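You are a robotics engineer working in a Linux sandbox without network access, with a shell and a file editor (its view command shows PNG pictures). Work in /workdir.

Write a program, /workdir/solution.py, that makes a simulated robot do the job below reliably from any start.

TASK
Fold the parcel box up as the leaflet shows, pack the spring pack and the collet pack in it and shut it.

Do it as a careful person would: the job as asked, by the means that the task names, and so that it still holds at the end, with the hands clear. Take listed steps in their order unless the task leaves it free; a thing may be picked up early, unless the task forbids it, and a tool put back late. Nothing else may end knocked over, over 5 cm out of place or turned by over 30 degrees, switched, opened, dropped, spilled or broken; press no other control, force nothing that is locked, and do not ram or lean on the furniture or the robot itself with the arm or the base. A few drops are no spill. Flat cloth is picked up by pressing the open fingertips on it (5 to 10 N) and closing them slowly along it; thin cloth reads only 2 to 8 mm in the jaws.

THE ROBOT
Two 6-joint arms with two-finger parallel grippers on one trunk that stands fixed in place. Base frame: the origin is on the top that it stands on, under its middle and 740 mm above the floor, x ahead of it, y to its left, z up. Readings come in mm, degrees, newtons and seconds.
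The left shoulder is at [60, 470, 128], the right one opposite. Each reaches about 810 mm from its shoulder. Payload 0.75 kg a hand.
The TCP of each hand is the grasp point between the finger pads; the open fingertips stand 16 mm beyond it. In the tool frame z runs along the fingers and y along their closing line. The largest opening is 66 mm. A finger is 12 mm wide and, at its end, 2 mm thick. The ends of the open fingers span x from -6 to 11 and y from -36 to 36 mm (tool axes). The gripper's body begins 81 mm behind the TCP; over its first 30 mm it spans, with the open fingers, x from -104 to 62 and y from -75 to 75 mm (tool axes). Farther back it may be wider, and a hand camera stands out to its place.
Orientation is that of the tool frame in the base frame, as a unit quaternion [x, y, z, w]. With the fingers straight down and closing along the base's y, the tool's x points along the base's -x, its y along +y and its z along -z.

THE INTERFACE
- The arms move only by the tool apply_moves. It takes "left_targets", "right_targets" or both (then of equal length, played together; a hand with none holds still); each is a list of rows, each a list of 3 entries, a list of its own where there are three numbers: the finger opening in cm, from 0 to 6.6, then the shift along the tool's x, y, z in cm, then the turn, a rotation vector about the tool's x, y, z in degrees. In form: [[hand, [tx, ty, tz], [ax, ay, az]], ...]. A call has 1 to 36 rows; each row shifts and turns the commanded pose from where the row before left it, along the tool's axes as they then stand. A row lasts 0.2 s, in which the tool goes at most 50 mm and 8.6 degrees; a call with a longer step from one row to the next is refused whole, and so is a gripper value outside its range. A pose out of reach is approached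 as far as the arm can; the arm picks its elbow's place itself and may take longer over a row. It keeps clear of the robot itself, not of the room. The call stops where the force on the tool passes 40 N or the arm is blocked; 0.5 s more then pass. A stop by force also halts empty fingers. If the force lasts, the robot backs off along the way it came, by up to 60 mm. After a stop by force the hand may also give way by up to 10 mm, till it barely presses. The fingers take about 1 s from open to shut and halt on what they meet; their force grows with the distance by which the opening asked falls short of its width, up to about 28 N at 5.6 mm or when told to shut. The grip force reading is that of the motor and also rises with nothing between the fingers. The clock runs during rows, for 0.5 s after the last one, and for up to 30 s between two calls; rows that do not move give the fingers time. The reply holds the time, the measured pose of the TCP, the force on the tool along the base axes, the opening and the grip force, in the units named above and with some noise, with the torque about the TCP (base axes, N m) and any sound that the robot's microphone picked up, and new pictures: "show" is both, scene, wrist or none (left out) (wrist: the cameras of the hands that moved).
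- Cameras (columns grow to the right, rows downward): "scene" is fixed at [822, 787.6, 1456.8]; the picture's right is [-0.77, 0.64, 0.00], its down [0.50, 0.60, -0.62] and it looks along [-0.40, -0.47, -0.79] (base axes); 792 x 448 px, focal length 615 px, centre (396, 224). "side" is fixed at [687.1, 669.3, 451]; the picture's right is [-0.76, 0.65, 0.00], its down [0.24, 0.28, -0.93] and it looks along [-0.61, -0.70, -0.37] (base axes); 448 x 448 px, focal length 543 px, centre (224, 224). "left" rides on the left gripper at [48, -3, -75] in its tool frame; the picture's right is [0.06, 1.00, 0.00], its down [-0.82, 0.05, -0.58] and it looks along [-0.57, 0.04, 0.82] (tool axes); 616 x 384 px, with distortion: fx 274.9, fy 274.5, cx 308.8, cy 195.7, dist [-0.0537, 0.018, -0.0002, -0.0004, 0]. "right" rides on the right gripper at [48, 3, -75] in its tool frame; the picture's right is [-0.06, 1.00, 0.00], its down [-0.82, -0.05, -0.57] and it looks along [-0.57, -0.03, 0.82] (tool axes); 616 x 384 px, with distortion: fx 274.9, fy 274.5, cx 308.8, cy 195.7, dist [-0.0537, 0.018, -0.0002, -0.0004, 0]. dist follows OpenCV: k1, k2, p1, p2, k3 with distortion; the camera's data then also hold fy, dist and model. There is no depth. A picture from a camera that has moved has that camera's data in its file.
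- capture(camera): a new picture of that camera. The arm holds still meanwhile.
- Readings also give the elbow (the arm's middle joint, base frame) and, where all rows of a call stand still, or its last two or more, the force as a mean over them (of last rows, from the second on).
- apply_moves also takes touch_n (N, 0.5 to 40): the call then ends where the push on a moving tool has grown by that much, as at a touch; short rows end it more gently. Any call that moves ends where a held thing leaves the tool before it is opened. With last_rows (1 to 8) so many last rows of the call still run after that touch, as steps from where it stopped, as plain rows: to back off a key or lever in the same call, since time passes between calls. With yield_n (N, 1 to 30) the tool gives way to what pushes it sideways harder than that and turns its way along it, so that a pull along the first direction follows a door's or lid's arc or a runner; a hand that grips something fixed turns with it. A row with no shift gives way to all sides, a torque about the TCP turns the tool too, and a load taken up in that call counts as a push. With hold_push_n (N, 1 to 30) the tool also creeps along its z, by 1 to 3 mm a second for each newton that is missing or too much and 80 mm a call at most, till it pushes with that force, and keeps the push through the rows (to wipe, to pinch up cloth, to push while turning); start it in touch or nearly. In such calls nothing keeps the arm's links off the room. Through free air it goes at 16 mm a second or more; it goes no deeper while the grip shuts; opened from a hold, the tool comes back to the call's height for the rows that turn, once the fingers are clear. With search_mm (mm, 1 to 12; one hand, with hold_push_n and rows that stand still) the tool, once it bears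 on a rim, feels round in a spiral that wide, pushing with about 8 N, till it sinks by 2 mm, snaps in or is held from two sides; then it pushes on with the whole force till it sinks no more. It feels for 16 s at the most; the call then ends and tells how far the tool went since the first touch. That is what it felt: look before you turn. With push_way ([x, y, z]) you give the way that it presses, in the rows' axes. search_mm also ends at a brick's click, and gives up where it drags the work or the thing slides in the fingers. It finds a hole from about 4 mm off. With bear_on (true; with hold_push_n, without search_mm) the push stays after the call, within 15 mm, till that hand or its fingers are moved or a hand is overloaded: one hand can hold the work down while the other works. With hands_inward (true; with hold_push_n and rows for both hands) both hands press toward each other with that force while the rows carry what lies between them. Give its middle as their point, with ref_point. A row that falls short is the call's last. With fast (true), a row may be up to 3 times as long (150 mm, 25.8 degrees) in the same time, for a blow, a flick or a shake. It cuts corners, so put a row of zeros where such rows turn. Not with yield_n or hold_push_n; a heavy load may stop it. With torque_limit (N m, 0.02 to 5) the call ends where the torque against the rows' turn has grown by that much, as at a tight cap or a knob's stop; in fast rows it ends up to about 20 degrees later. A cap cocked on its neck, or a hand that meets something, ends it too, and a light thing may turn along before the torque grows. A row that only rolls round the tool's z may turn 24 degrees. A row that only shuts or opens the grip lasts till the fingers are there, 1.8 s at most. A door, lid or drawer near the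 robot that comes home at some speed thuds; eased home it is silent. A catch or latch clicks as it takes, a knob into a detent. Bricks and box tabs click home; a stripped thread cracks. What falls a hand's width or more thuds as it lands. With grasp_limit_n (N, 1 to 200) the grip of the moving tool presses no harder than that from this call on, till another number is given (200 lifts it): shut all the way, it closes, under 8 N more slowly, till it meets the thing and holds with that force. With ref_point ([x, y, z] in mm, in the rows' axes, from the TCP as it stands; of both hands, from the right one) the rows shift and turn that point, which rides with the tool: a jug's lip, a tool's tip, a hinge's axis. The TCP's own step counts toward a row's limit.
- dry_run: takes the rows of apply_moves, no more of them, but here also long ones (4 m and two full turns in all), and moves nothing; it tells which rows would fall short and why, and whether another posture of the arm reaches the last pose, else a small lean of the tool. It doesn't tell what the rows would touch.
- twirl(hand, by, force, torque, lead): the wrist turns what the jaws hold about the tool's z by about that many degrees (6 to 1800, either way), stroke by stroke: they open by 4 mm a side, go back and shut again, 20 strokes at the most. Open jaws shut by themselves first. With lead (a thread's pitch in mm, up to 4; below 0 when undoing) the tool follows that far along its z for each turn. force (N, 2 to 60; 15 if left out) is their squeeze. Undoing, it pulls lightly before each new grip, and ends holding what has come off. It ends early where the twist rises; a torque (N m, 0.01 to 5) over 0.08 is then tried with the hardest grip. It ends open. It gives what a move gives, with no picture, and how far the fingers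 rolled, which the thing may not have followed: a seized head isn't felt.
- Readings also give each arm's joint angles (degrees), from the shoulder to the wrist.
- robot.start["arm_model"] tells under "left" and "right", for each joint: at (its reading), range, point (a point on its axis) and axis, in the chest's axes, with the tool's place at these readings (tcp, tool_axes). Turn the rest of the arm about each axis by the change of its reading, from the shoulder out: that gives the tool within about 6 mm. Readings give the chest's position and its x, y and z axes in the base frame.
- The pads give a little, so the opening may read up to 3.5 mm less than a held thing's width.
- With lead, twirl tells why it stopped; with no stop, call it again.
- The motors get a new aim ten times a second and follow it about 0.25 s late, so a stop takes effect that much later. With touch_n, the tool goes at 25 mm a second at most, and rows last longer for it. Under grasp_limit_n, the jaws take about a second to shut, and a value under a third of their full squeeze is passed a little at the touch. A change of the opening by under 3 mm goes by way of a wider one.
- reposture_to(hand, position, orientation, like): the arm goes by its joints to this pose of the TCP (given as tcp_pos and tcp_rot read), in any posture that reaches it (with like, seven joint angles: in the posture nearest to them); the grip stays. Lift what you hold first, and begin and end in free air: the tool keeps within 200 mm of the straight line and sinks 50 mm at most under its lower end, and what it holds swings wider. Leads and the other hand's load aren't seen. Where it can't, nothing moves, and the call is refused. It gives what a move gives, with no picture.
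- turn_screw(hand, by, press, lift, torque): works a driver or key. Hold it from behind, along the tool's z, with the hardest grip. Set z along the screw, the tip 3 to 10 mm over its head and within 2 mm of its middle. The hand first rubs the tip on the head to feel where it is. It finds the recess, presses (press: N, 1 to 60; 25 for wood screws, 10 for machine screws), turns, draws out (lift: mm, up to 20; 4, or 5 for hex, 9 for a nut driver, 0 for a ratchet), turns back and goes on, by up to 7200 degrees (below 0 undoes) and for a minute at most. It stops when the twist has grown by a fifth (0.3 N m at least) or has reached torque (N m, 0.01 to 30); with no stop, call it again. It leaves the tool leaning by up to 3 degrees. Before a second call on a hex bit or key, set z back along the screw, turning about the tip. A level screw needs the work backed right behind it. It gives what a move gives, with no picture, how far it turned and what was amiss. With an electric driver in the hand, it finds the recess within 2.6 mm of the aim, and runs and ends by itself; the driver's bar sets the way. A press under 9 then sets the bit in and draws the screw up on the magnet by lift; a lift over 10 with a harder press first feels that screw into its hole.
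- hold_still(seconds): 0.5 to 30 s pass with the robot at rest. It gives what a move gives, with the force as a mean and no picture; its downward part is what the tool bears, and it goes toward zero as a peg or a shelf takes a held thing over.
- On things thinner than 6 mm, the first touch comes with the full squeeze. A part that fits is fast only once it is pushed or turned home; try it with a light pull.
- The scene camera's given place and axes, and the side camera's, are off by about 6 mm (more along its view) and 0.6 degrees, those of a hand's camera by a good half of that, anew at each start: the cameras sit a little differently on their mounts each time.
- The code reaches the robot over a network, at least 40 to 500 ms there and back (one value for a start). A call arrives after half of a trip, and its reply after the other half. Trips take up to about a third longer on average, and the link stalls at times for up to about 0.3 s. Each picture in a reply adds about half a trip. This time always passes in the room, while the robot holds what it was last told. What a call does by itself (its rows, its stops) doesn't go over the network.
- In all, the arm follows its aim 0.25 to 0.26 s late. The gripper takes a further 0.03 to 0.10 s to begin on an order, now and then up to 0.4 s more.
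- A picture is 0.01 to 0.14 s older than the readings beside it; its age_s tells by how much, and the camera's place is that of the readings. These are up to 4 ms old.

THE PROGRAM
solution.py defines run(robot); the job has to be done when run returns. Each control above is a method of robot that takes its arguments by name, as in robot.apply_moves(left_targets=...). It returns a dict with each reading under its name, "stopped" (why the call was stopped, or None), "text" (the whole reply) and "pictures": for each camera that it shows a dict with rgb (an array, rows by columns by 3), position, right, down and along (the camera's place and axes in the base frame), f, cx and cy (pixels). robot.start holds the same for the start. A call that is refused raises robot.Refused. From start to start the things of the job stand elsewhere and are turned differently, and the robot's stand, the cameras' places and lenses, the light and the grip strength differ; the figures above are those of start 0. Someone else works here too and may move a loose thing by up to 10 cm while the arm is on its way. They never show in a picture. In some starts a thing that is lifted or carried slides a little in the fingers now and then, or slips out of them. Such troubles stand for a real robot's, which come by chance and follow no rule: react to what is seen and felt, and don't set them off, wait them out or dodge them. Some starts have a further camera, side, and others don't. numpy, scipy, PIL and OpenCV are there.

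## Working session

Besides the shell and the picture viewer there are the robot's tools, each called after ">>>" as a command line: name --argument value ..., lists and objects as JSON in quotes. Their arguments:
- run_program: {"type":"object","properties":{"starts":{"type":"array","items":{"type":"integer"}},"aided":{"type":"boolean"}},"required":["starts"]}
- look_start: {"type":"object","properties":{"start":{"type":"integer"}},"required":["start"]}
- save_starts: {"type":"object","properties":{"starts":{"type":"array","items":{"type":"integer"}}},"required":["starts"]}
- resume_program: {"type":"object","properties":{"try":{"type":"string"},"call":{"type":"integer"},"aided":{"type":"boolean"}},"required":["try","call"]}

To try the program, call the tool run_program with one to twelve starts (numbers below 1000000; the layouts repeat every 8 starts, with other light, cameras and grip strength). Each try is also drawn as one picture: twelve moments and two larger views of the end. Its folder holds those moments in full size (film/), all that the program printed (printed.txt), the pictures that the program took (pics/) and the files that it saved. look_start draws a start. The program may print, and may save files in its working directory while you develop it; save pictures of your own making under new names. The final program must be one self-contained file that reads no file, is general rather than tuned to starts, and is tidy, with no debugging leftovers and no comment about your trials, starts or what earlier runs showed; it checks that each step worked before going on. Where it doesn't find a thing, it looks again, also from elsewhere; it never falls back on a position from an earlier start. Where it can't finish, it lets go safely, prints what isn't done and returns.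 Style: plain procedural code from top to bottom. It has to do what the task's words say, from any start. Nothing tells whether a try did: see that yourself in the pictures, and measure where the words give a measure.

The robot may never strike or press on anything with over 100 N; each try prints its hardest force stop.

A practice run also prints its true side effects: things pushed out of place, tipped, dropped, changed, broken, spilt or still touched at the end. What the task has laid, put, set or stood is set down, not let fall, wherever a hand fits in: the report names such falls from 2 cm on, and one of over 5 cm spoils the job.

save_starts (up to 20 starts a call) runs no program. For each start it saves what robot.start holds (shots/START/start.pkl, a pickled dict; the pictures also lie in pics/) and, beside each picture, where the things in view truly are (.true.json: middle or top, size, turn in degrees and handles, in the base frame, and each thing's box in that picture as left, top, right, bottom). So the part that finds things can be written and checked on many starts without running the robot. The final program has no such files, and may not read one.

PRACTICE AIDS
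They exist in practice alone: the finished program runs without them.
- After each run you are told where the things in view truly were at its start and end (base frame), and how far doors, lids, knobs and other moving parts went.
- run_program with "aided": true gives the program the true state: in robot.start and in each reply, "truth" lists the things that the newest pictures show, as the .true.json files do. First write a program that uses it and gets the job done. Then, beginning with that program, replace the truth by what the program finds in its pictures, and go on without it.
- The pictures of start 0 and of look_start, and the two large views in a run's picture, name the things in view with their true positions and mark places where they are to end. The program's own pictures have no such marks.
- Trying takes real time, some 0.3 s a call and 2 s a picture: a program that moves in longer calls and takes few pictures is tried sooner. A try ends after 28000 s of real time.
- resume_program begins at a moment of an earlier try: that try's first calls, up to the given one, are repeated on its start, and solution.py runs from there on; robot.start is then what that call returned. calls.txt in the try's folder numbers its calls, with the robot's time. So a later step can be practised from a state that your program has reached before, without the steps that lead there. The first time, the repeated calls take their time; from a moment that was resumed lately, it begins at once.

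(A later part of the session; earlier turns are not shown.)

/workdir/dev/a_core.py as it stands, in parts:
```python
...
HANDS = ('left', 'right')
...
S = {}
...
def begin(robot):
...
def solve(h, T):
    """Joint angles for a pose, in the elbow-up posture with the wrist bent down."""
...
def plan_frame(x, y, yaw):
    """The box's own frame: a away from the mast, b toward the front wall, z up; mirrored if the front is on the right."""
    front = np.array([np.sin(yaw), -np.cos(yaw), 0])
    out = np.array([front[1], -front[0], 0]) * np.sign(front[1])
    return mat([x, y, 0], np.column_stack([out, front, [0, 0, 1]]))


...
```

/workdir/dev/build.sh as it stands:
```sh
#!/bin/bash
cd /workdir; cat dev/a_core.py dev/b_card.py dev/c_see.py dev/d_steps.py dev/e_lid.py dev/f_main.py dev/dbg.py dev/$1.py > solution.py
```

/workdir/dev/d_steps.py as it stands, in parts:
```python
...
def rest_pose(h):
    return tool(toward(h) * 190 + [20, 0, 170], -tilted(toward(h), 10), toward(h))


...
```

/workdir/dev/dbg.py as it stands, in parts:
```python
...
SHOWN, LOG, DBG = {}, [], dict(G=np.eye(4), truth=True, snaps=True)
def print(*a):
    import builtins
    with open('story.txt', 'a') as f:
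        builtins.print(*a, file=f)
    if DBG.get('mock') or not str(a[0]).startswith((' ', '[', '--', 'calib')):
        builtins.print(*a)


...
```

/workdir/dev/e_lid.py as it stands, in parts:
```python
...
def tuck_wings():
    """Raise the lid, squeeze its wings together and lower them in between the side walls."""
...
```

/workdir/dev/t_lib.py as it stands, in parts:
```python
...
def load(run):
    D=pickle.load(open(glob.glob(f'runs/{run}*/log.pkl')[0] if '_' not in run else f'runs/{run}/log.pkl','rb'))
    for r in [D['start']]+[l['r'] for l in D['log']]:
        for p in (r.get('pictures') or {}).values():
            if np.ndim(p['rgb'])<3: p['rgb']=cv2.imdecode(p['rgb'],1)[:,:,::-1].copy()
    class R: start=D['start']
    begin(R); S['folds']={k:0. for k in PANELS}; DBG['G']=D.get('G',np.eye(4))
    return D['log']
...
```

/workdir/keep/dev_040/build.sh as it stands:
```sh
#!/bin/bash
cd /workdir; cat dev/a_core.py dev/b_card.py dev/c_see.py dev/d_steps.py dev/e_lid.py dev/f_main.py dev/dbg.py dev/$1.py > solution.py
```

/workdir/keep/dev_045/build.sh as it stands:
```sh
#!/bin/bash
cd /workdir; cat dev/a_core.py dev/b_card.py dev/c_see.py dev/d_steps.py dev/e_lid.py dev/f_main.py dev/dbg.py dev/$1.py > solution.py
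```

```bash
cd /workdir; cat dev/e_lid.py dev/f_main.py
```

```text
def tipped(angle):
    """The motion that tips the box onto its front edge."""
    return S['box'] @ turned(np.array([0, 98.1, 0]), [-np.radians(angle), 0, 0]) @ inv(S['box'])


def pinch_front():
    h, pinch = S['F'], front_pinch()
    hover(F=(raised(pinch, 80), 36))
    move({h: [(pinch, 36), (pinch, 0)]}, step=15, rest=3)
    check_grip(h, 5, 13)


def release_front():
    move({S['F']: [(None, 36)]}, rest=3)
    move({S['F']: [(raised(goal(S['F']), 75), None)]})


def slide_box(to):
    """Slide the box by its front wall."""
    pinch_front()
    S['box'] = to
    move({S['F']: [(front_pinch(), 0)]}, step=10, turn=2, rest=2)
    release_front()


def lid_grasp(r=22, **folds):
    return flap_grasp('flap', folds, 0, [-1, 0, 0], r)


def raise_back():
    """Tip the box to lift the lid off the bench, take the lid by its flap, push the ears in and raise the back wall."""
    h, k, pinch = S['F'], S['K'], front_pinch()

    def ears(b, z, lean):
        return tool([0, b, z], -tilted(toward(h), lean), toward(h), (8, 0, 16))

    flat = dict(back=-3, lid=0, flap=0)
    pinch_front()
    hover(K=(tipped(30) @ lid_grasp(75, **flat), 66))
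    move({h: [(tipped(t) @ pinch, 0) for t in range(0, 31, 5)]}, step=8, turn=3, rest=3)
    snap('tipped'); where(h)
    move({k: [(tipped(30) @ lid_grasp(**flat), grip) for grip in (66, 0)]}, rest=4)
    move({h: [(tipped(30 - t) @ pinch, 0) for t in range(0, 31, 5)],
          k: [(tipped(30 - t) @ lid_grasp(back=t / 5 - 3, lid=t / 6, flap=0.7 * t), 0) for t in range(0, 31, 5)]}, step=8, turn=3)
    check_grip(k, 0.8, 6)
    release_front()
    hover(F=(ears(-140, 80, 22), 56))
    move({h: [(ears(-145, 10, 10), 56)]}, free=[h])
    move({h: [(ears(-80, 10, 10), 56)]}, step=8)
    snap('ears')
    move({h: [(ears(-80, 8, 45), 56)]}, free=[h])
    move({h: [(ears(-80, 3, 45), 56), (pressed(h, ears(-80, 3, 45), -20 * UP, (8, 0, 16)), 56)]}, step=8)
    move({k: [(lid_grasp(back=t, lid=min(9, 5 + t / 4), flap=21 - 0.42 * t), 0) for t in np.linspace(3, 92, 15)]}, step=12, turn=3)
    snap('back'); where(k)
    move({k: [(lid_grasp(back=92 - 60 * t, lid=9 - 11 * t, flap=18 * t - 18), 0) for t in np.linspace(0, 1, 8)]}, step=15)
    move({k: [(None, 40)]}, rest=3)
    move({k: [(lid_grasp(70, back=30, lid=0, flap=0), 40), (raised(lid_grasp(70, back=30, lid=0, flap=0), 70), 40)]})
    move({h: [(ears(-80, 3, 45), 10), (ears(-80, 14, 45), 10)]}, step=8)
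    move({h: [(ears(-50, 40, 35), 10), (ears(-20, 90, 20), 10)]})
    S['folds'].update({'back': 23, 'lid': 7, 'flap': 0, ('ear', 1, -1): 81, ('ear', -1, -1): 81})


def crease_wing(s):
    h, k, name, slant = S['F'], S['K'], ('wing', s), np.radians(29 - 14 * s)

    def grasp(angle, back=0):
        P = panel_pose(name, {**S['folds'], name: angle})
        z = np.array([-s * np.sin(slant), np.cos(slant), 0])
        x = np.array([-s * np.cos(slant), -np.sin(slant), 0])
        return tool(at(P, np.array([s * 108, -292, 1.5]) - back * z), P[:3, :3] @ z, P[:3, :3] @ x, (3, 0, 16))

    hold, start = holding_pose(h, 0, -30, 30), S['folds'][name]
    hover(K=(raised(grasp(start, 40), 70), 50), F=(raised(hold, 90), 0))
    hold_down(h, hold, 20)
    move({k: [(grasp(start, 39), 50)]}, free=[k])
    move({k: [(grasp(start), 50), (grasp(start), 0)]}, step=12, rest=4)
    check_grip(k, 0.8, 6)
    move({k: [(grasp(t), 0) for t in np.linspace(start, 110, 12)]}, turn=6)
    snap('over'); where(k)
    move({k: [(grasp(t), 0) for t in range(105, 59, -10)]}, turn=6)
    move({k: [(None, 30)]}, rest=3)
    move({k: [(grasp(60, 40), 30), (raised(grasp(60, 40), 70), 30)]})
    lift_off(h, hold)
    S['folds'][name] = 54


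def crease_flap():
    h, k = S['F'], S['K']
    hold = holding_pose(h, 0, -30, 30)
    hover(K=(raised(lid_grasp(58), 80), 50), F=(raised(hold, 90), 0))
    hold_down(h, hold, 20)
    move({k: [(lid_grasp(56), 50)]}, free=[k])
    move({k: [(lid_grasp(), 50), (lid_grasp(), 0)]}, rest=4)
    check_grip(k, 0.8, 6)
    move({k: [(lid_grasp(back=23, lid=3, flap=t), 0) for t in np.linspace(S['folds']['flap'], 120, 13)]}, step=15)
    snap('flap'); where(k)
    move({k: [(lid_grasp(back=23, lid=3, flap=t), 0) for t in range(110, 59, -10)]}, step=15)
    move({k: [(None, 40)]}, rest=3)
    move({k: [(lid_grasp(70, back=23, lid=3, flap=58), 40)]})
    lift_off(h, hold)
    S['folds']['flap'] = 57


def pack_grasp(P):
    """The grasp from above across a pack that lies at pose P."""
    P = inv(S['box']) @ P
    return tool(P[:3, 3] + 3 * UP, -UP, -P[:3, 0] * np.sign(P[0, 0]), (3, 0, 16))


def view_pack(name, P):
    """Look closely at where a pack should lie, and give its pose if it does."""
    h, grasp = S['F'], pack_grasp(P)
    hover(F=(raised(grasp, 115) @ mat([30, 0, 0]), 66))
    clear, P = search_pack(glance([h])[0], name, P[:3, 3], 60, 1.25, P[2, 3])
    return P if clear > 0.2 else None


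def find_pack(name):
    """Seek a pack in the scene picture and from the hands' cameras, and look closely at the likeliest places."""
    for _ in range(2):
        go_to_rest()
        picture = S['robot'].capture(camera='scene')['pictures']['scene']
        views = [make_view(picture, given_pose(picture), white_balance([picture])), *glance(HANDS)]
        finds = [search_pack(view, name, S['box'][:3, 3] * [0.8, 3, 0], 420, 2.5, 0) for view in views]
        for clear, P in sorted(finds, key=lambda find: -find[0]):
            P = view_pack(name, P) if clear > 0.08 else None
            if P is not None:
                return P
    raise Mishap(f'the {name} pack is not to be seen')


def put_pack(name, b):
    h, put = S['F'], tool([0, b, 6], -UP, [-1, 0, 0], (3, 0, 16))
    grasp = pack_grasp(find_pack(name))
    move({h: [(raised(grasp, 25), 66)]}, free=[h])
    move({h: [(grasp, 66), (grasp, 0)]}, step=12, rest=3)
    where(h)
    check_grip(h, 40, 48)
    move({h: [(raised(grasp, 75), 0), (raised(put, 70), 0), (raised(put, 10), 0)]}, free=[h])
    check_grip(h, 40, 48)
    move({h: [(put, 0), (put, 54)]}, step=5, rest=3)
    move({h: [(raised(put, 85), 54)]})


def lid_frame(back, lid):
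    """The lid's frame: origin in the middle of its crease, y along it toward the flap, z out of its outer face."""
    return panel_pose('lid', dict(back=back, lid=lid)) @ mat([0, -149.5, 1.5], np.diag([1.0, -1, -1]))


def tuck_wings():
    """Raise the lid, squeeze its wings together and lower them in between the side walls."""
    h, k = S['F'], S['K']

    def lid_at(angle):
        back = min(90, angle - np.interp(angle, [30, 115], [7, 28])) if angle < 118 else 90
        return lid_frame(back, angle - back)

    def corner(angle, a, off=0, force=0):
        L = lid_at(angle)
        slant, dive = np.radians([np.interp(angle, [30, 115, 150], [66, 20, -10]), np.interp(angle, [30, 80], [8, 27])])
        line, out = np.array([np.cos(dive), 0, -np.sin(dive)]), np.array([np.sin(dive), 0, np.cos(dive)])
        z = -np.cos(slant) * out - np.sin(slant) * np.array([0, 1, 0])
        x = np.cross(z, line)
        T = tool(at(L, np.array([a, 148, off + 1.5]) + (33 - 66 * np.array([1, 0, 0])) * line), L[:3, :3] @ z, L[:3, :3] @ x * -np.sign(x[1]), (3, 0, 16))
        return (pressed(k, T, [-force, 0, 0]) if force else T), 66

    def finger(angle, a, force=0):
        T = tool(at(lid_at(angle), [-a, 142, -28]), [0.47, -0.62, -0.62], [0, 1, -1], (3, 0, 16))
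        return (pressed(h, T, [force, 0, 0]) if force else T), 0

    start = S['folds']['back'] + S['folds']['lid']
    under = corner(start, 125, 25)[0]
    pinch_front()
    hover(K=(raised(under @ mat([0, 0, -70]), 120), 66))
    move({k: [(under @ mat([0, 0, -70]), 66), (under, 66)]})
    move({k: [corner(t, 125) for t in np.linspace(start - 3, 115, 16)]}, step=15, turn=4)
    snap('raised'); where(k)
    release_front()
    hover(F=(finger(115, 135)[0] @ mat([0, 0, -60]), 0))
    move({h: [finger(115, 122)]}, free=[h])
    move({h: [finger(115, 108), finger(115, 84, 5)], k: [corner(115, 108), corner(115, 82, 0, 5)]}, step=6, rest=2)
    snap('squeezed'); where(h); where(k)
    angles = np.linspace(115, 152, 10)
    move({h: [finger(t, 84, 5) for t in angles], k: [corner(t, 82, 0, 5) for t in angles]}, step=8, turn=3)
    snap('lowered'); where(h); where(k)
    move({h: [finger(152, 90), finger(152, 115)], k: [corner(152, 90), corner(152, 100)]}, step=8)
    move({h: [(raised(goal(h), 90), None)], k: [(raised(goal(k), 50), None)]})
    S['folds'].update({'back': 90, 'lid': 60, ('wing', 1): 88, ('wing', -1): 88})


def tuck_flap():
    """Bend the flap in behind the front wall, with the other hand behind the box, and press the lid home."""
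    h, k = S['F'], S['K']

    def astride(angle, l, off=0, force=0):
        L = lid_frame(90, angle)
        T, gap = two_tips(at(L, [0, l, off - 17])[1:], at(L, [0, 160, off + 1.5])[1:], -30, 1)
        return (pressed(h, T, [0, -force, 0]) if force else T), min(66, gap + 1)

    def behind(b, force=0, up=0):
        T = tool([-30, b, 44 + up], -tilted(toward(k), 40), toward(k), (-2, 0, 16))
        return (pressed(k, T, [0, force, 0]) if force else T), 50

    angle = S['folds']['lid'] + S['folds']['back'] - 90
    hover(F=astride(angle, 208, 60), K=behind(-130, 0, 70))
    move({h: [astride(angle, 208), astride(68, 208)]}, step=10)
    move({k: [behind(-115), behind(-99)]}, step=12)
    move({h: [astride(70, 197), astride(70, 179, 0, 8)], k: [behind(-98), behind(-98, 8)]}, step=4, rest=4)
    snap('flap'); where(h); where(k)
    move({h: [astride(t, 179, 0, 8) for t in (76, 82)]}, step=4, rest=2)
    snap('lid82'); where(h)
    move({h: [astride(82, 185), astride(82, 208)], k: [behind(-98), behind(-99)]}, step=4, rest=3)
    T, gap = astride(90, 208)
    move({h: [(T, gap), (pressed(h, T, -10 * UP), gap)]}, step=5, rest=2)
    snap('home'); where(h)
    move({h: [(T, gap), astride(90, 208, 15), astride(90, 208, 90)], k: [behind(-100), behind(-120), behind(-130, 0, 90)]})
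    S['folds'].update(lid=90, flap=90)


def glance(hands):
    """Fresh views from these hands' cameras."""
    play({h: [] for h in hands}, show='wrist')
    return [make_view(S['last']['pictures'][h], camera_pose(h, S[h]['q']), S[h]['gain']) for h in hands]


def go_to_rest():
    hover(**{role: (rest_pose(S[role]), 66) for role in 'FK'})


def let_go():
    """Take the load off the hands, open them and draw them clear."""
    def ease(h):
        return true_pose(h), S[h]['grip']

    def release(h):
        width = S['last'][h + '_grip_width']
        return None, min(66, width + 14) if S[h]['grip'] < width - 0.8 else S[h]['grip']

    def back_off(h):
        return goal(h) @ mat([0, 0, -35]), None

    def rise(h):
        return raised(goal(h), np.clip(170 - goal(h)[2, 3], 0, 100)), None

    for aim in (ease, release, back_off, rise):
        for h in HANDS:
            try:
                move({h: [aim(h)]}, step=10, rest=3)
            except Mishap as mishap:
                print(f'while letting go: {mishap}')


def survey():
    """Find the blank, and learn from views of it where each hand truly is."""
    picture = S['robot'].capture(camera='scene')['pictures']['scene']
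    view = make_view(picture, given_pose(picture), white_balance([picture]))
    _, S['box'] = max((search_box(view, plan_frame(210, 0, yaw), S['folds'], 150, range(-30, 31, 3), 10) for yaw in (0, np.pi)), key=lambda find: find[0])
    S['F'], S['K'] = HANDS if S['box'][1, 1] > 0 else HANDS[::-1]
    shots = []
    for q in np.radians(SURVEY):
        n = 1 + int(max(np.degrees(np.abs(q - S[h]['goal']).max()) for h in HANDS) / 7)
        play({h: [(p, 66) for p in np.linspace(S[h]['goal'], q, n + 1)[1:]] for h in HANDS}, rest=2, free=HANDS, show='wrist')
        shots += [(h, S[h]['q'], S['last']['pictures'][h]) for h in HANDS]
    for h in HANDS:
        S[h]['gain'] = white_balance([picture for hand, _, picture in shots if hand == h])
    arms, S['box'], agreeing = calibrate(shots, S['box'])
    for h in HANDS:
        correct_arm(h, *arms[h])
    calibrated(agreeing)  # DEBUG
    return agreeing >= 5


def look(creases=()):
    go_to_rest()
    views = glance(HANDS)
    fit = fit_edges(views, S['box'], S['folds'], {'box': (10, 3), **dict.fromkeys(creases, 12)}, (0.5, 0.1), (12, 8, 6, 4, 3, 2, 2))
    expected = dict(S['folds']), S['box']  # DEBUG
    S['box'], S['folds'] = fit['box'], fit['folds']
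    looked(creases, fit, expected)  # DEBUG


def attempt(what, creases, step, *args):
    try:
        step(*args)
    except Mishap as mishap:
        print(f'{what}: {mishap}')
        trace()  # DEBUG
        let_go()
    look(creases)


def bring_to(nearest, farthest, b):
    """Have the box square to the robot, so far ahead of the mast and b toward the front hand, where both hands have room."""
    side, latched = np.sign(S['box'][1, 1]), S['folds']['inner'] > 60
    for _ in range(3):
        x = S['box'][0, 3]
        place = plan_frame(np.clip(x, nearest + 5, farthest - 5), b * side, np.pi * (side > 0))
        if nearest <= x <= farthest and abs(S['box'][1, 3] - b * side) < 9 and gap(place, S['box'])[1] < 3:
            return
        attempt('sliding the box', (), slide_box if latched else slide_blank, place)


def secure(what, place, least, step, *args):
    """Repeat a step till the cameras show each of its creases bent by at least so many degrees."""
    for _ in range(3):
        if place:
            bring_to(*place)
        attempt(what, least, step, *args)
        if all(S['folds'][name] >= angle for name, angle in least.items()):
            return
    raise Stuck(what)


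SURVEY = [[-21, -24, 144, 57, 90, 50], [23, 3, 115, 33, 87, -85], [46, 16, 81, 15, 86, -128],
          [108, 1, 124, -50, 75, -54], [114, -7, 128, -53, 71, 24], [63, -8, 118, 30, 55, 72], [55, -11, 111, 6, 72, -36]]


def stages():
    yield 'far side', (160, 197, -25), {('side', 1): 55}, fold_side, 1
    yield 'near side', (219, 231, -32), {('side', -1): 55}, fold_side, -1
    for e in (1, -1):
        for s in (-1, 1):
            yield 'ear', (206, 218, -20), {('ear', s, e): 55}, fold_ear, s, e
    yield 'top', (206, 218, -20), {'top': 45, 'front': -9}, crease_top
    yield 'front', (206, 218, -20), {'top': 45, 'front': 40}, raise_front
    yield 'roll', (206, 218, -20), {'front': 75}, roll_front
    yield 'back', (220, 232, 66), {'back': 12, 'lid': -20}, raise_back
    for s in (1, -1):
        yield 'wing', (220, 232, 66), {('wing', s): 40, 'back': 12, 'lid': -20}, crease_wing, s
    yield 'flap', (220, 232, 66), {'flap': 40, 'back': 12, 'lid': -20}, crease_flap
    yield 'spring', None, {}, put_pack, 'spring', -33
    yield 'collet', None, {'back': 12, 'lid': -20}, put_pack, 'collet', 33
    yield 'wings', (220, 232, 66), {'back': 75, 'lid': 40}, tuck_wings
    yield 'shut', None, {'back': 80, 'lid': 84}, tuck_flap
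```

```bash
cd /workdir; cat dev/dbg.py dev/exp10.py dev/mock.py dev/t_lib.py dev/t_tr.py dev/t_ov.py dev/scan.py dev/margins.sh
```

```text
import pickle, sys
np.set_printoptions(suppress=True, linewidth=200, precision=1)
SHOWN, LOG, DBG = {}, [], dict(G=np.eye(4), truth=True, snaps=True)


def print(*a):
    import builtins
    with open('story.txt', 'a') as f:
        builtins.print(*a, file=f)
    if DBG.get('mock') or not str(a[0]).startswith((' ', '[', '--', 'calib')):
        builtins.print(*a)


def slim(r):
    pics = {c: {**p, 'rgb': cv2.imencode('.jpg', np.asarray(p['rgb'])[:, :, ::-1], [cv2.IMWRITE_JPEG_QUALITY, 97 if c != 'scene' else 85, cv2.IMWRITE_JPEG_SAMPLING_FACTOR, 0x111111])[1]} for c, p in (r.get('pictures') or {}).items()}
    return {**r, 'pictures': pics}


def record(r, tag=''):
    if not DBG.get('mock'):
        LOG.append(dict(r=slim(r), tag=tag, box=S.get('box'), folds=dict(S['folds']), **{h: dict(q=S[h]['q'], goal=S[h]['goal'], cam=camera_pose(h, S[h]['q']) if 'mount' in S[h] else None, gain=S[h].get('gain'), true=true_pose(h), aim=goal(h)) for h in HANDS}))


def dump():
    pickle.dump(dict(log=LOG, start=slim(S['robot'].start), G=DBG['G']), open('log.pkl', 'wb'))


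def key_of(n, mirror):
    w = n.replace('parcel box ', '').split()
    s = (1 if w[0] == 'left' else -1) * mirror
    if w[0] in ('left', 'right'):
        return ('side', s) if w[1] == 'side' else ('wing', s) if w[-1] == 'wing' else ('ear', s, 1 if w[1] == 'front' else -1)
    return {'front wall': 'front', 'wall top': 'top', 'inner wall': 'inner', 'back wall': 'back', 'lid': 'lid', 'lid flap': 'flap'}.get(' '.join(w))


def short(k):
    return k if isinstance(k, str) else k[0][0] + ''.join('+' if x > 0 else '-' for x in k[1:])


def true_state(r):
    things = {t['name']: t for t in r.get('truth') or []}
    P, Q = [], []
    for n, p in (('', (0, 0)), (' left side', (-91.2, 0)), (' right side', (91.2, 0)), (' front wall', (0, -96.6)), (' back wall', (0, 96.6))):
        t = things.get('parcel box' + n)
        if t:
            P.append(p); Q.append(t['pivot' if n else 'centre'][:2])
    B = None
    if len(P) > 1:
        P, Q = np.array(P) @ [1, 1j], np.array(Q) @ [1, 1j]
        yaw = np.angle(((Q - Q.mean()) * np.conj(P - P.mean())).sum())
        c = Q.mean() - P.mean() * np.exp(1j * yaw)
        B = DBG['G'] @ plan_frame(c.real, c.imag, yaw)
    mirror = round(np.linalg.det((S['box'] if B is None else B)[:3, :3]))
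    return B, {key_of(n, mirror): t['now'] for n, t in things.items() if 'now' in t and n.startswith('parcel box ')}, things


def box_err(B, T):
    D = inv(T) @ B
    return np.r_[D[:2, 3], np.degrees(np.arctan2(D[1, 0], D[0, 0]))]


def changes(folds):
    new = {k: v for k, v in folds.items() if abs(v - SHOWN.get(k, 0)) > 2.5}
    SHOWN.update(new)
    return sorted(f'{short(k)}={v:.0f}' for k, v in new.items())


def snap(tag='', cam='scene'):
    if DBG.get('mock') or not DBG['snaps']:
        return
    r = S['robot'].capture(camera=cam)
    record(r, tag)
    B, folds, things = true_state(r)
    tilt = things.get('parcel box', {}).get('tilt')
    print(f"  [{len(LOG)}] {tag}", '' if B is None else box_err(B, S['box']), f'tilt{tilt}' if tilt else '', *changes(folds), *[l for l in S['last']['text'].split('\n') if 'heard' in l.lower()])


def calibrated(n):
    B = true_state(S['last'])[0]
    if B is not None:
        DBG['G'] = S['box'] @ inv(B)
    print('calibrated', n, S['box'][:2, 3], *[np.degrees(S[h]['off']) for h in HANDS])


def looked(creases, fit, expected):
    B, folds, things = true_state(S['last'])
    LOG[-1].update(tag='look', creases=list(creases), expected=expected)
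    print(f"[{len(LOG)}] t={S['last']['t']:.0f} look", S['box'][:2, 3], '' if B is None else f"err{box_err(S['box'], B)} moved{box_err(B, expected[1])}", *[f"{short(k)}:{S['folds'][k]:.0f}/{folds.get(k, np.nan):.0f}" for k in creases], '|', *changes(folds))
    if DBG['truth'] and B is not None:
        S['box'] = B
        S['folds'].update(folds)


def where(h, tip=(0, 0, 16)):
    if DBG.get('mock'):
        return
    B = S['box']
    tip = np.array(tip, float) * [1, np.linalg.det(B[:3, :3]), 1]
    g = at(inv(B), at(fk(S[h], S[h]['goal'])[0], tip))
    p = at(inv(B), at(true_pose(h), tip))
    print(f"      {h[0]} at{p} off{p - g} F{np.array(S['last'][h + '_wrist_force']) @ B[:3, :3]} g{S['last'][h + '_grip_width']}")


def trace():
    import traceback
    print('    in', *[f'{f.name}:{f.lineno}' for f in traceback.extract_tb(sys.exc_info()[2])[1:]])


def edge(tag, h, name, along, width, sign):
    if DBG.get('mock'):
        return
    B, f, things = true_state(S['last'])
    if name not in f:
        return
    out = np.array([*PANELS[name][2], 0.0])
    e, way = on_panel(name, f, along, width, -1)
    n = np.cross(np.cross(out, UP), way)
    p = at(inv(S['box'] if B is None else B) @ true_pose(h), np.array([3, sign * S[h]['grip'] / 2 * np.linalg.det(S['box'][:3, :3]), 16]))
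    F = lambda h: (np.array(S["last"][h + "_wrist_force"]) @ S["box"][:3, :3]).round()
    print(f'  {short(name)} {tag} r{(p - e) @ way:5.1f} n{(p - e) @ n:4.1f} F{F(h)} H{F([k for k in HANDS if k != h][0])}', *[f'{short(k)}={v:.0f}' for k, v in f.items() if abs(v) > 0.6 and (k == name or isinstance(k, str))], '' if B is None else box_err(B, S['box']))


class Counted:
    def __init__(self, robot, n=0):
        self.robot, self.n, self.start, self.Refused = robot, n, robot.start, robot.Refused

    def __getattr__(self, name):
        def call(**k):
            self.n += 1
            return getattr(self.robot, name)(**k)
        return call


def checkpoint(i):
    if not DBG.get('mock'):
        pickle.dump(dict(S={k: v for k, v in S.items() if k not in ('robot', 'last', 'dbg')}, G=DBG['G'], n=S['robot'].n, i=i), open(f'ck{i}.pkl', 'wb'))


def restore(robot, blob):
    import base64
    ck = pickle.loads(base64.b64decode(blob))
    S.update(ck['S'], robot=Counted(robot, ck['n']), last=robot.start)
    DBG['G'] = ck['G']
    return ck['i']


def run(robot):
    try:
        if 'BLOB' in globals():
            first = restore(robot, BLOB)
        else:
            first = 0
            begin(Counted(robot))
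            survey()
            look()
        for i, (what, *step) in list(enumerate(stages()))[first:globals().get('LAST', 99)]:
            checkpoint(i)
            print('--', i, what, S['robot'].n)
            secure(what, *step)
    except (Stuck, Mishap) as e:
        print('STUCK', e)
    finally:
        dump()
"""Run solution.py on a kinematic stand-in and print the small clearances of each call."""
import sys,pickle,importlib.util,numpy as np
sys.path.insert(0,'dev')
from util import LAY
from scipy.spatial import cKDTree
from scipy.spatial.transform import Rotation as Rot
sp=importlib.util.spec_from_file_location('sol','solution.py'); M=importlib.util.module_from_spec(sp); sp.loader.exec_module(M)
def boxpts(x0,x1,y0,y1,z0,z1,d=7):
    g=np.stack(np.meshgrid(*[np.linspace(a,b,max(2,int((b-a)/d)+1)) for a,b in((x0,x1),(y0,y1),(z0,z1))],indexing='ij'),-1)
    m=np.ones(g.shape[:3],bool); m[1:-1,1:-1,1:-1]=False; return g[m]
BODY=dict(rail=boxpts(-37,25,-75,75,-104,-76),cam=boxpts(25,62,-22,22,-96,-72),big=np.vstack([boxpts(-110,-55,-22,22,-140,-92),boxpts(-55,-30,-15,15,-130,-105)]),motor=boxpts(-35,35,-35,35,-180,-104),wrist=boxpts(-40,40,-40,40,-235,-180,10))
def fingers(g):
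    P=[]
    for z in np.arange(16,-77,-4.):
        x0,x1=np.interp(-z,[-16,52],[-3,-28]),np.interp(-z,[-16,52],[9,28]); y0=np.interp(-z,[-16,55],[0,6.5]); y1=np.interp(-z,[-16,35,55],[1.5,23,27])
        p=boxpts(x0,x1,y0,y1,z,z,4)+[0,g/2,0]; P+=[p,p*[1,-1,1]]
    return np.unique(np.vstack(P),axis=0)
def cardpts(name):
    import cv2
    poly=np.array(M.PANELS[name][3],np.float32); P=[]
    for a,b in zip(poly,np.roll(poly,1,0)): P+=list(np.linspace(a,b,int(np.linalg.norm(a-b)/3)+2))
    P+=[(x,y) for x in np.arange(poly[:,0].min(),poly[:,0].max(),4) for y in np.arange(poly[:,1].min(),poly[:,1].max(),4) if cv2.pointPolygonTest(poly,(float(x),float(y)),False)>0]
    return cKDTree(np.c_[np.array(P),np.full(len(P),1.5)])
CARD={k:cardpts(k) for k in M.PANELS}
class Refused(Exception): pass
class Robot:
    mock=True; Refused=Refused
    def __init__(s,n,pose=None):
        s.start=pickle.load(open(f'shots/{n}/start.pkl','rb')); s.start['mock']=True; x,y,a=pose or LAY[n%8]; s.box=M.plan_frame(x,y,np.radians(a)); s.folds={}; s.front=n%8==7; s.r=dict(s.start); s.r['pictures']={}; s.n=0; s.t=0
    def apply_moves(s,**k): return s.r
    def hold_still(s,**k): return s.r
R=Robot(int(sys.argv[1]),[float(x) for x in sys.argv[2].split(',')] if len(sys.argv)>2 else None)
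import os
for kv in os.environ.get('FOLDS','').split():
    k,v=kv.split('=')
    for n in M.PANELS:
        if n==k or n[0]==k: R.folds[n]=float(v)
def play(tracks,rest=1,free=(),tag='',**o):
    S=M.S; worst={}; S['last']=R.r; n=len(next(iter(tracks.values()))); R.n+=1; R.t+=.2*(n+rest)+.5
    def put(k,d,lim=12):
        if d<lim: worst[k]=min(worst.get(k,99),d)
    for i in range(n):
        for h in tracks:
            S[h]['goal'],S[h]['grip']=tracks[h][i]; S[h]['q']=S[h]['goal']-S[h]['off']
            m=np.degrees(np.minimum(S[h]['goal']-S[h]['lim'][:,0],S[h]['lim'][:,1]-S[h]['goal']))
            put(f'{h[0]}.j{m.argmin()+1}',m.min(),5)
            if abs(S[h]['goal'][4])<.2: put(f'{h[0]}.wrist-straight',np.degrees(abs(S[h]['goal'][4])))
        if i%2 and i<n-1: continue
        W={}
        for h in M.HANDS:
            T,pts,_=M.fk(S[h],S[h]['goal']); W[h]={p:M.at(T,v) for p,v in dict(BODY,fing=fingers(S[h]['grip'])).items()}
            u=M.unit(pts[4]-pts[3]); e=M.frame(u,[.01,.02,1]); W[h]['arm']=pts[4]+boxpts(-33,33,-33,33,-270,0,14)@e.T
        for p,v in W['left'].items():
            t=cKDTree(v)
            for q,w in W['right'].items(): put(f'l.{p}-r.{q}',t.query(w,distance_upper_bound=15)[0].min())
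        for h in tracks:
            for p,v in W[h].items():
                rr=np.hypot(v[:,0],v[:,1]); put(f'{h[0]}.{p}-mast',min((rr-22).min(),np.hypot(np.maximum(rr-46,0),np.maximum(v[:,2]-75,0)).min()),22)
                for y in (470,-470): put(f'{h[0]}.{p}-base',np.hypot(np.maximum(np.hypot(v[:,0]-60,v[:,1]-y)-55,0),np.maximum(v[:,2]-170,0)).min())
                if p!='fing': put(f'{h[0]}.{p}-table',v[:,2].min())
                if R.front:
                    w=M.at(M.inv(M.mat([475,-22,0],M.rotm([0,0,np.radians(4)]))),v)
                    put(f'{h[0]}.{p}-leaflet',np.linalg.norm(np.maximum(0,np.c_[(-96.5+.364*w[:,2]-w[:,0])*.94,np.abs(w[:,1])-210,w[:,2]-265]),axis=1).min(),22)
                if not R.front: put(f'{h[0]}.{p}-behind',(v[:,0]+70+.36*v[:,2]).min())
                if p in('arm','wrist') and v[:,2].min()>300: continue
                loc=M.at(M.inv(S['box']),v)
                for k,t in CARD.items():
                    if p=='fing' and not sys._getframe(1).f_locals.get('joints'): continue
                    put(f'{h[0]}.{p}-{M.short(k)}',t.query(M.at(M.inv(M.panel_pose(k,S['folds'])),loc),distance_upper_bound=15)[0].min()-1.5,8)
    if os.environ.get('Q'): print(R.n,*[(h[0],np.degrees(S[h]['goal']).round()) for h in tracks])
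    if worst: print(R.n,[f.f_code.co_name+':'+str(f.f_lineno) for f in (sys._getframe(2),sys._getframe(3)) if f.f_code.co_name not in ('hover','hold_down')][0],' '.join(f'{k}={v:.0f}' for k,v in worst.items()))
    return True
M.play=play; M.pressed=lambda h,T,*a,**k:T; M.dump=lambda:None; M.DBG['mock']=True
PK={0:((79,306,-155),(217,252,161)),1:((13,286,165),(231,302,-177)),2:((42,240,-176),(198,307,-153)),3:((67,313,-155),(200,322,-144)),4:((49,296,148),(267,272,178)),5:((4,331,149),(189,345,-164)),6:((-2,275,139),(223,327,151)),7:((270,-292,-15),(34,-340,22))}
def survey():
    S=M.S; S['box']=R.box; S['F'],S['K']=M.HANDS if R.box[1,1]>0 else M.HANDS[::-1]
    for h in M.HANDS: S[h]['goal']=S[h]['q']=np.radians(M.SURVEY[-1])
    return True
def find_pack(name):
    x,y,a=PK[int(sys.argv[1])%8][name!='spring']; P=M.mat([x,y,0],M.rotm([0,0,np.radians(a)]))
    M.hover(F=(M.raised(M.pack_grasp(P),115)@M.mat([30,0,0]),66)); return P
M.survey=survey; M.look=lambda *a,**k:M.go_to_rest(); M.check_grip=lambda *a:None; M.find_pack=find_pack
exec(os.environ.get('PATCH',''))
M.run(R); print('calls',R.n,'time',round(R.t))
import sys,pickle,importlib.util,numpy as np,time,cv2,glob
sys.path.insert(0,'dev')
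from util import LAY
sp=importlib.util.spec_from_file_location('sol','solution.py'); M=importlib.util.module_from_spec(sp); sp.loader.exec_module(M)
globals().update({k:getattr(M,k) for k in dir(M) if not k.startswith('__')})
def err(B,T):
    D=inv(T)@B; return np.r_[D[:2,3],np.degrees(np.arctan2(D[1,0],D[0,0]))].round(2)
def load(run):
    D=pickle.load(open(glob.glob(f'runs/{run}*/log.pkl')[0] if '_' not in run else f'runs/{run}/log.pkl','rb'))
    for r in [D['start']]+[l['r'] for l in D['log']]:
        for p in (r.get('pictures') or {}).values():
            if np.ndim(p['rgb'])<3: p['rgb']=cv2.imdecode(p['rgb'],1)[:,:,::-1].copy()
    class R: start=D['start']
    begin(R); S['folds']={k:0. for k in PANELS}; DBG['G']=D.get('G',np.eye(4))
    return D['log']
def overlay(p,T,box,folds,sc=1,flip=True,gain=None):
    v=make_view(p,T,white_balance([p]) if gain is None else gain); im=cv2.resize(p['rgb'][:,:,::-1],None,fx=sc,fy=sc,interpolation=cv2.INTER_CUBIC if sc>=1 else cv2.INTER_AREA)
    panel,local,uv,n,clear=rims_in_view(v,T,all_panels(box,folds))
    f,real=find_edges(v,uv,n,clear,2)
    for u,r in zip(uv,real):
        if np.abs(u).max()<2000: cv2.circle(im,tuple(np.int32(((u+.5)*sc-.5)*16)),14,(0,200,0) if r else (0,0,255),-1,cv2.LINE_AA,4)
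    return im[::-1,::-1].copy() if flip else im
def sheet(ims,cols,name='m.png'):
    h=max(i.shape[0] for i in ims); w=max(i.shape[1] for i in ims)
    ims=[cv2.copyMakeBorder(i,0,h-i.shape[0],0,w-i.shape[1],0) for i in ims]
    while len(ims)%cols: ims.append(ims[0]*0)
    cv2.imwrite(name,np.vstack([np.hstack(ims[i:i+cols]) for i in range(0,len(ims),cols)]))
"""t_tr.py run first last [hands] [tipx,tipy(of half gap),tipz]: where the fingertips were in the box's frame."""
import sys; sys.path.insert(0,'dev')
from t_lib import *
D=pickle.load(open(f'runs/{sys.argv[1]}/log.pkl','rb')); L=D['log']
class R: start=D['start']
begin(R)
for i in range(int(sys.argv[2])-1,int(sys.argv[3])):
    l=L[i]; B=l['box']; out=[]
    for h in HANDS:
        if len(sys.argv)>4 and h[0] not in sys.argv[4]: continue
        T=inv(B)@l[h]['true']; g=l['r'].get(h+'_grip_width',0)
        if h+'_wrist_force' not in l['r']: continue
        out.append(f"{h[0]} {at(T,[3,g/2,16])}{at(T,[3,-g/2,16])} g{g:.0f} F{(np.array(l['r'][h+'_wrist_force'])@B[:3,:3]).round()}")
    print(i+1,l['tag'],*out)
"""t_ov.py run entry[,entry] [truth|fit] [scale]: overlay of the model on the wrist pictures of a look."""
import sys; sys.path.insert(0,'dev')
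from t_lib import *
L=load(sys.argv[1]); ims=[]
for n in sys.argv[2].split(','):
    l=L[int(n)-1]; S['box']=l['box']; B,f,_=true_state(l['r']); folds={**l['folds'],**f}
    print(n,{short(k):round(v) for k,v in folds.items()})
    for h in HANDS:
        if h in l['r']['pictures']:
            sc=float(sys.argv[3]) if len(sys.argv)>3 else 2
            im=overlay(l['r']['pictures'][h],l[h]['cam'],B if B is not None else l['box'],folds,sc,gain=l[h]['gain'])
            ims.append(im[:,int(130*sc):int(490*sc)])
sheet(ims,2)
"""scan.py [stage,...]: least joint margin (degrees) of each stage against the box's place b; X = out of reach."""
import sys; sys.path.insert(0,'dev')
from t_lib import *
import traceback
class R: start=pickle.load(open('shots/2/start.pkl','rb'))
begin(R); S['F'],S['K']=HANDS; DBG['mock']=True; W={}
def play(tracks,**o):
    for h,t in tracks.items():
        for q,g in t:
            m=np.degrees(np.minimum(q-S[h]['lim'][:,0],S[h]['lim'][:,1]-q))
            if m.min()<W['m'][0]: W['m']=m.min(),f'{h[0]}{m.argmin()+1}'
        S[h]['goal'],S[h]['grip']=t[-1]; S[h]['q']=t[-1][0]
M.play=play; M.pressed=lambda h,T,*a,**k:T; M.check_grip=lambda *a:None; M.learn=lambda h:None
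bs=range(-70,111,15); print(' '*12,*[f'{b:6d}' for b in bs])
for what,place,least,step,*args in M.stages():
    if what in('spring','collet'): continue
    place=place or (216,228,68); f0=dict(S['folds']); out=[]; after=None
    for b in (bs if len(sys.argv)<2 or what in sys.argv[1].split(',') else [place[2]]):
        S['folds']=dict(f0); S['box']=plan_frame((place[0]+place[1])/2,b,np.pi); W['m']=99,''
        try:
            for h in HANDS: S[h]['goal']=solve(h,rest_pose(h))
            step(*args); out.append(f"{W['m'][0]:3.0f}{W['m'][1]} "); after=S['folds']
        except Mishap as e:
            out.append(f"X{str(e)[4]}{traceback.extract_tb(sys.exc_info()[2])[1].lineno:<4d}")
    S['folds']=after or f0
    if len(out)>1: print(f'{what:9s}{place[2]:4d}',*out)
#!/bin/bash
# margins.sh layout dx db : IK failures and joint margins with every place shifted
PATCH="
def bring_to(a,c,b):
    s=np.sign(M.S['box'][1,1]); M.S['box']=M.plan_frame((a+c)/2+($2),(b+($3))*s,np.pi*(s>0)+np.radians(${4:-0})); M.go_to_rest()
M.bring_to=bring_to" python3 dev/mock.py $1 | grep -E "cannot|in [a-z_]+:|\.j[0-9]|straight|STUCK" | cut -c1-110
```

```bash
cd /workdir; cat runs/050_start31/story.txt | cut -c1-200 | tail -70; ls runs | tail -20
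```

```text
-- 8 roll 188
  [6] roof [-0.2 -0.1  0.1]  e++=140 e+-=71 e-+=140 e--=70 front=93 inner=6 s+=76 s-=76 top=74
  [12] side [-0.2 -0.1  0.1]  e++=143 e-+=106 s+=79 s-=92 top=79
      l at[-91.5 -40.4  26.7] off[-4.8 -0.9  0. ] F[ -7.5 -11.2   2.6] g3.5
  [19] side [-0.6 -0.1 -0.3]  e++=92 e-+=95 front=90 inner=3 s+=92 s-=88 top=82
      l at[ 90.6 -42.3  26.4] off[ 3.8 -2.8 -0.3] F[10.4  6.1 -3.5] g3.1
  [25] held [-0.2  0.1 -0. ]  s+=89
  [27] astride [-0.2  0.1 -0. ]  e++=89 e-+=89 front=87 inner=8 top=95
STOP stopped in row 13 (right hand): the held thing left the tool; the commanded pose is now the measured one []
  [30] rolled [-0.2  0.1 -0. ]  inner=58
STOP stopped in row 5 (right hand): the held thing left the tool; the commanded pose is now the measured one []
  [34] pinched [-0.2  0.5 -0. ]  inner=68
      r at[ 1.5 87.7 15.4] off[-1.5 -5.3  1.4] F[-3.2 -0.9  3.1] g21.9
  [36] rock9 [-0.2  0.5 -0. ]  front=90 inner=108 top=70
      r at[ 1.9 92.8 16.8] off[-1.1 -0.2  2.8] F[ 1.9 -8.8  3.9] g11.0
  [38] rock-7 [-0.2  0.5 -0. ]  inner=101 top=79
      r at[ 2.3 94.6 15.5] off[-0.7  1.6  1.5] F[-2.6  8.8  6.4] g9.1
  [40] rock11 [-0.2  0.5 -0. ] 
      r at[ 2.4 92.4 14.1] off[-0.6 -0.6  0.1] F[  3.3 -13.8   0. ] g12.1
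  [42] rock-9 [-0.2  0.5 -0. ]  inner=98 top=83 heard: click, click
      r at[ 2.2 94.7 13.9] off[-0.8  1.7 -0.1] F[-4.1 14.1  2.6] g10.0
[48] t=571 look [215.1  20.5] err[ 0.9 -0.7 -0.4] moved[0. 0. 0.] front:83/90 |
-- 9 back 236
[55] t=591 look [226.8 -64.3] err[ 1.   0.1 -0.6] moved[ 0.8 -1.8  0.3] |
  [60] tipped [ 0.8  9.4 -0. ] tilt29
      r at[  3.  100.4  14.2] off[ 0.  -0.3 -0.5] F[ 4.1 -4.8 -2.6] g8.8
  [68] ears [ 1.1 -0.7 -0.3]  e+-=122 e--=124 flap=19 inner=94 lid=6
  [73] back [ 1.1 -0.3 -0.1]  back=86 e+-=128 e--=128 flap=-9 lid=14
      l at[  2.9 -67.1 255.8] off[-0.  -4.8 -0.2] F[ -7.8 -24.  -11.1] g2.9
STOP stopped in row 4 (right hand): the held thing left the tool; the commanded pose is now the measured one []
[81] t=666 look [234.1 -64. ] err[ 1.   0.1 -0.4] moved[ 7.3 -0.4  0.3] back:25/26 lid:-1/-2 | back=26 e+-=82 e--=82 flap=-0 lid=-2
-- 10 wing 269
[88] t=685 look [229.7 -64.1] err[ 1.6 -0.8 -0.3] moved[ 1.1 -1.1  0. ] | top=85
  [95] over [-0.4 -0.3 -0.5]  w+=108
      l at[  77.3 -263.3  101.5] off[-1.5  1.4 -1. ] F[ 6.3  2.4 -2.3] g1.9
[101] t=717 look [228.6 -64.6] err[ 0.8  0.4 -0.3] moved[-0.3 -0.7 -0.3] w+:54/54 back:25/26 lid:-1/-2 | w+=54
-- 11 wing 289
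  [108] over [-0.3  0.3 -0.2]  w-=108
      l at[ -80.1 -262.3  102.5] off[-1.1  1.3  0.8] F[-3.2 -2.7 -2.5] g2.2
[114] t=749 look [228.4 -64.3] err[ 0.6 -0.2 -0.4] moved[-0.   0.3  0. ] w-:53/55 back:24/23 lid:-2/-1 | back=23 w-=55
-- 12 flap 302
  [122] flap [-0.3 -0.  -0.2]  flap=119 lid=2
      l at[   1.9 -290.5  116.7] off[-1.1  1.1  2. ] F[ -4.5 -12.2   1.5] g1.9
[128] t=786 look [228.4 -64.7] err[ 1.   0.2 -0.4] moved[-0.3 -0.   0. ] flap:58/60 back:24/25 lid:0/-1 | flap=60 lid=-1
-- 13 spring 316
      r at[ 41.3 227.2   2.9] off[ 0.7  0.9 -0.1] F[-2.1  2.1  6.8] g44.2
[139] t=815 look [228.3 -64.4] err[ 0.8 -0.1 -0.3] moved[0. 0. 0.] |
-- 14 collet 328
STOP None ["right hand out of reach, approached as far as the arm can: row 2 (row 2: the arm would meet the robot's body; short by 20.0 mm and 1.0 degrees)"]
collet: a pose was out of reach
    in put_pack:1030 move:270 play:229
[154] t=846 look [228.7 -64.4] err[ 1.2 -0.1 -0.4] moved[0. 0. 0.] back:25/25 lid:-0/-1 |
-- 15 wings 344
wings: the left hand cannot reach its place
    in tuck_wings:1070 move:267
[167] t=880 look [226.9 -63.4] err[  18.6 -104.9   -3. ] moved[-23.3 103.    2.3] back:25/nan lid:-0/-2 | flap=62
ASTRAY left (np.float64(6.852568905140575), np.float64(1.1907163977834467))
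[174] t=900 look [225.6 -65.8] err[ 1.5 -1.4 -0.5] moved[-0.9  1.2  0. ] |
wings: the left hand cannot reach its place
    in tuck_wings:1070 move:267
[187] t=934 look [222.9 -77.4] err[ 0.5 -0.7 -0. ] moved[-1.7 11.  -3.3] back:20/21 lid:-1/-2 |
[194] t=953 look [226.2 -66.6] err[ 0.7  0.5 -0. ] moved[ 0.4  0.2 -0.2] |
wings: the left hand cannot reach its place
    in tuck_wings:1070 move:267
[207] t=988 look [225.5 -72.9] err[ 0.4 -0.3 -0.1] moved[-0.4  7.  -2.7] back:20/19 lid:-2/-2 | back=19
STUCK wings
041_start24
041_start29
041_start31
042_start24
042_start31
043_start24
043_start31
044_start24
044_start31
045_start24
045_start29
045_start31
046_start24
046_start31
047_start24
048_start31
049_start24
049_start29
049_start31
050_start31
```

```bash
cd /workdir; dev/build.sh exp10; time python3 dev/mock.py 2 | cut -c1-170
```

```text
-- 0 far side 0
   set 46.6 -0.0 66.1
   seat 0.0 66.1
18 fold_side:718 l.big-r.big=11
-- 1 near side 0
   set 46.6 -0.0 66.1
   seat 0.0 66.1
45 fold_side:718 l.big-r.big=11
48 fold_side:725 r.rail-mast=19
-- 2 ear 0
70 fold_ear:805 l.big-mast=19
-- 3 ear 0
-- 4 ear 0
-- 5 ear 0
-- 6 top 0
-- 7 front 0
-- 8 roll 0
-- 9 back 0
-- 10 wing 0
191 crease_wing:973 r.rail-flap=7
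-- 11 wing 0
200 crease_wing:970 r.big-behind=10 r.wrist-behind=12
-- 12 flap 0
-- 13 spring 0
-- 14 collet 0
-- 15 wings 0
235 tuck_wings:1069 r.fing-flap=-0
-- 16 shut 0
253 tuck_flap:1109 l.rail-lid=7 l.rail-flap=7 l.cam-flap=7
254 tuck_flap:1111 l.rail-lid=7 l.rail-flap=7 l.cam-flap=7
calls 255 time 676
real	0m40.336s
user	0m39.885s
sys	0m0.142s
```

```bash
cd /workdir; cat > dev/t_w2.py <<'E'
import sys; sys.path.insert(0,'dev')
from t_lib import *
import traceback
class R: start=pickle.load(open('shots/2/start.pkl','rb'))
begin(R); S['F'],S['K']=HANDS; DBG['mock']=True
def play(tracks,**o):
    for h,t in tracks.items():
        if h=='right':
            for q,g in t[::3]+t[-1:]: print('  ',np.degrees(q).round())
            print()
        S[h]['goal'],S[h]['grip']=t[-1]; S[h]['q']=t[-1][0]
M.play=play; M.pressed=lambda h,T,*a,**k:T; M.check_grip=lambda *a:None; M.learn=lambda h:None
for back,lid in eval(sys.argv[1]):
    S['folds'].update(back=back,lid=lid); S['box']=plan_frame(226,66,np.pi)
    print('==',back,lid)
    try:
        for h in HANDS: S[h]['goal']=solve(h,rest_pose(h))
        tuck_wings()
    except Mishap as e: print(e,traceback.extract_tb(sys.exc_info()[2])[1].lineno)
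E
python3 dev/t_w2.py "[(23,7),(22,-2)]" | head -70
```

```text
== 23 7
   [ 55.   1. 100.  10.  74. -39.]
   [ 41.   0. 107.  25.  78. -61.]
   [ 28.  -0. 114.  40.  82. -82.]
   [  15.   -1.  121.   54.   86. -104.]
   [   2.   -1.  128.   69.   91. -125.]
   [  -7.   -2.  133.   79.   93. -139.]

   [  -7.    2.  135.   79.   92. -145.]
   [  -7.   16.  137.   78.   89. -160.]
   [   3.   21.  138.   88.   84. -166.]
   [   8.   22.  137.   92.   83. -166.]

   [   9.   22.  137.   94.   85. -166.]
   [  13.   13.  135.   92.   78. -156.]
   [  17.    8.  131.   88.   74. -147.]
   [  21.    6.  124.   83.   71. -138.]
   [  26.    6.  117.   77.   69. -128.]
   [  30.    9.  107.   70.   69. -118.]
   [  34.   13.   97.   64.   72. -108.]
   [ 38.  17.  88.  60.  72. -98.]
   [ 42.  22.  79.  55.  74. -88.]
   [ 45.  28.  69.  52.  76. -78.]
   [ 47.  35.  58.  48.  79. -69.]
   [ 47.  35.  58.  48.  79. -69.]

   [ 48.  34.  59.  48.  78. -69.]
   [ 49.  31.  64.  48.  76. -69.]
   [ 50.  29.  68.  49.  74. -70.]
   [ 51.  28.  69.  49.  73. -70.]

   [ 51.  28.  69.  49.  73. -70.]
   [ 52.  32.  64.  48.  74. -66.]
   [ 53.  35.  61.  48.  74. -62.]
   [ 53.  38.  58.  48.  74. -59.]
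   [ 54.  40.  56.  48.  74. -56.]
   [ 55.  43.  54.  48.  73. -53.]
   [ 55.  46.  50.  46.  74. -49.]
   [ 55.  46.  50.  46.  74. -49.]

   [ 55.  47.  49.  46.  74. -48.]
   [ 54.  48.  46.  46.  76. -48.]
   [ 54.  49.  44.  45.  77. -48.]

   [ 54.  49.  42.  45.  78. -46.]
   [ 54.  50.  33.  44.  84. -40.]
   [ 54.  50.  33.  44.  84. -40.]

== 22 -2
   [ 55.   1. 100.  10.  74. -39.]
   [ 44.   4. 106.  22.  79. -60.]
   [ 32.   6. 113.  35.  83. -81.]
   [  21.    8.  119.   47.   88. -102.]
   [  10.   10.  126.   60.   92. -123.]
   [  -2.   12.  132.   73.   96. -144.]
   [  -9.   13.  137.   81.   99. -158.]

the right hand cannot reach its place 1070
```

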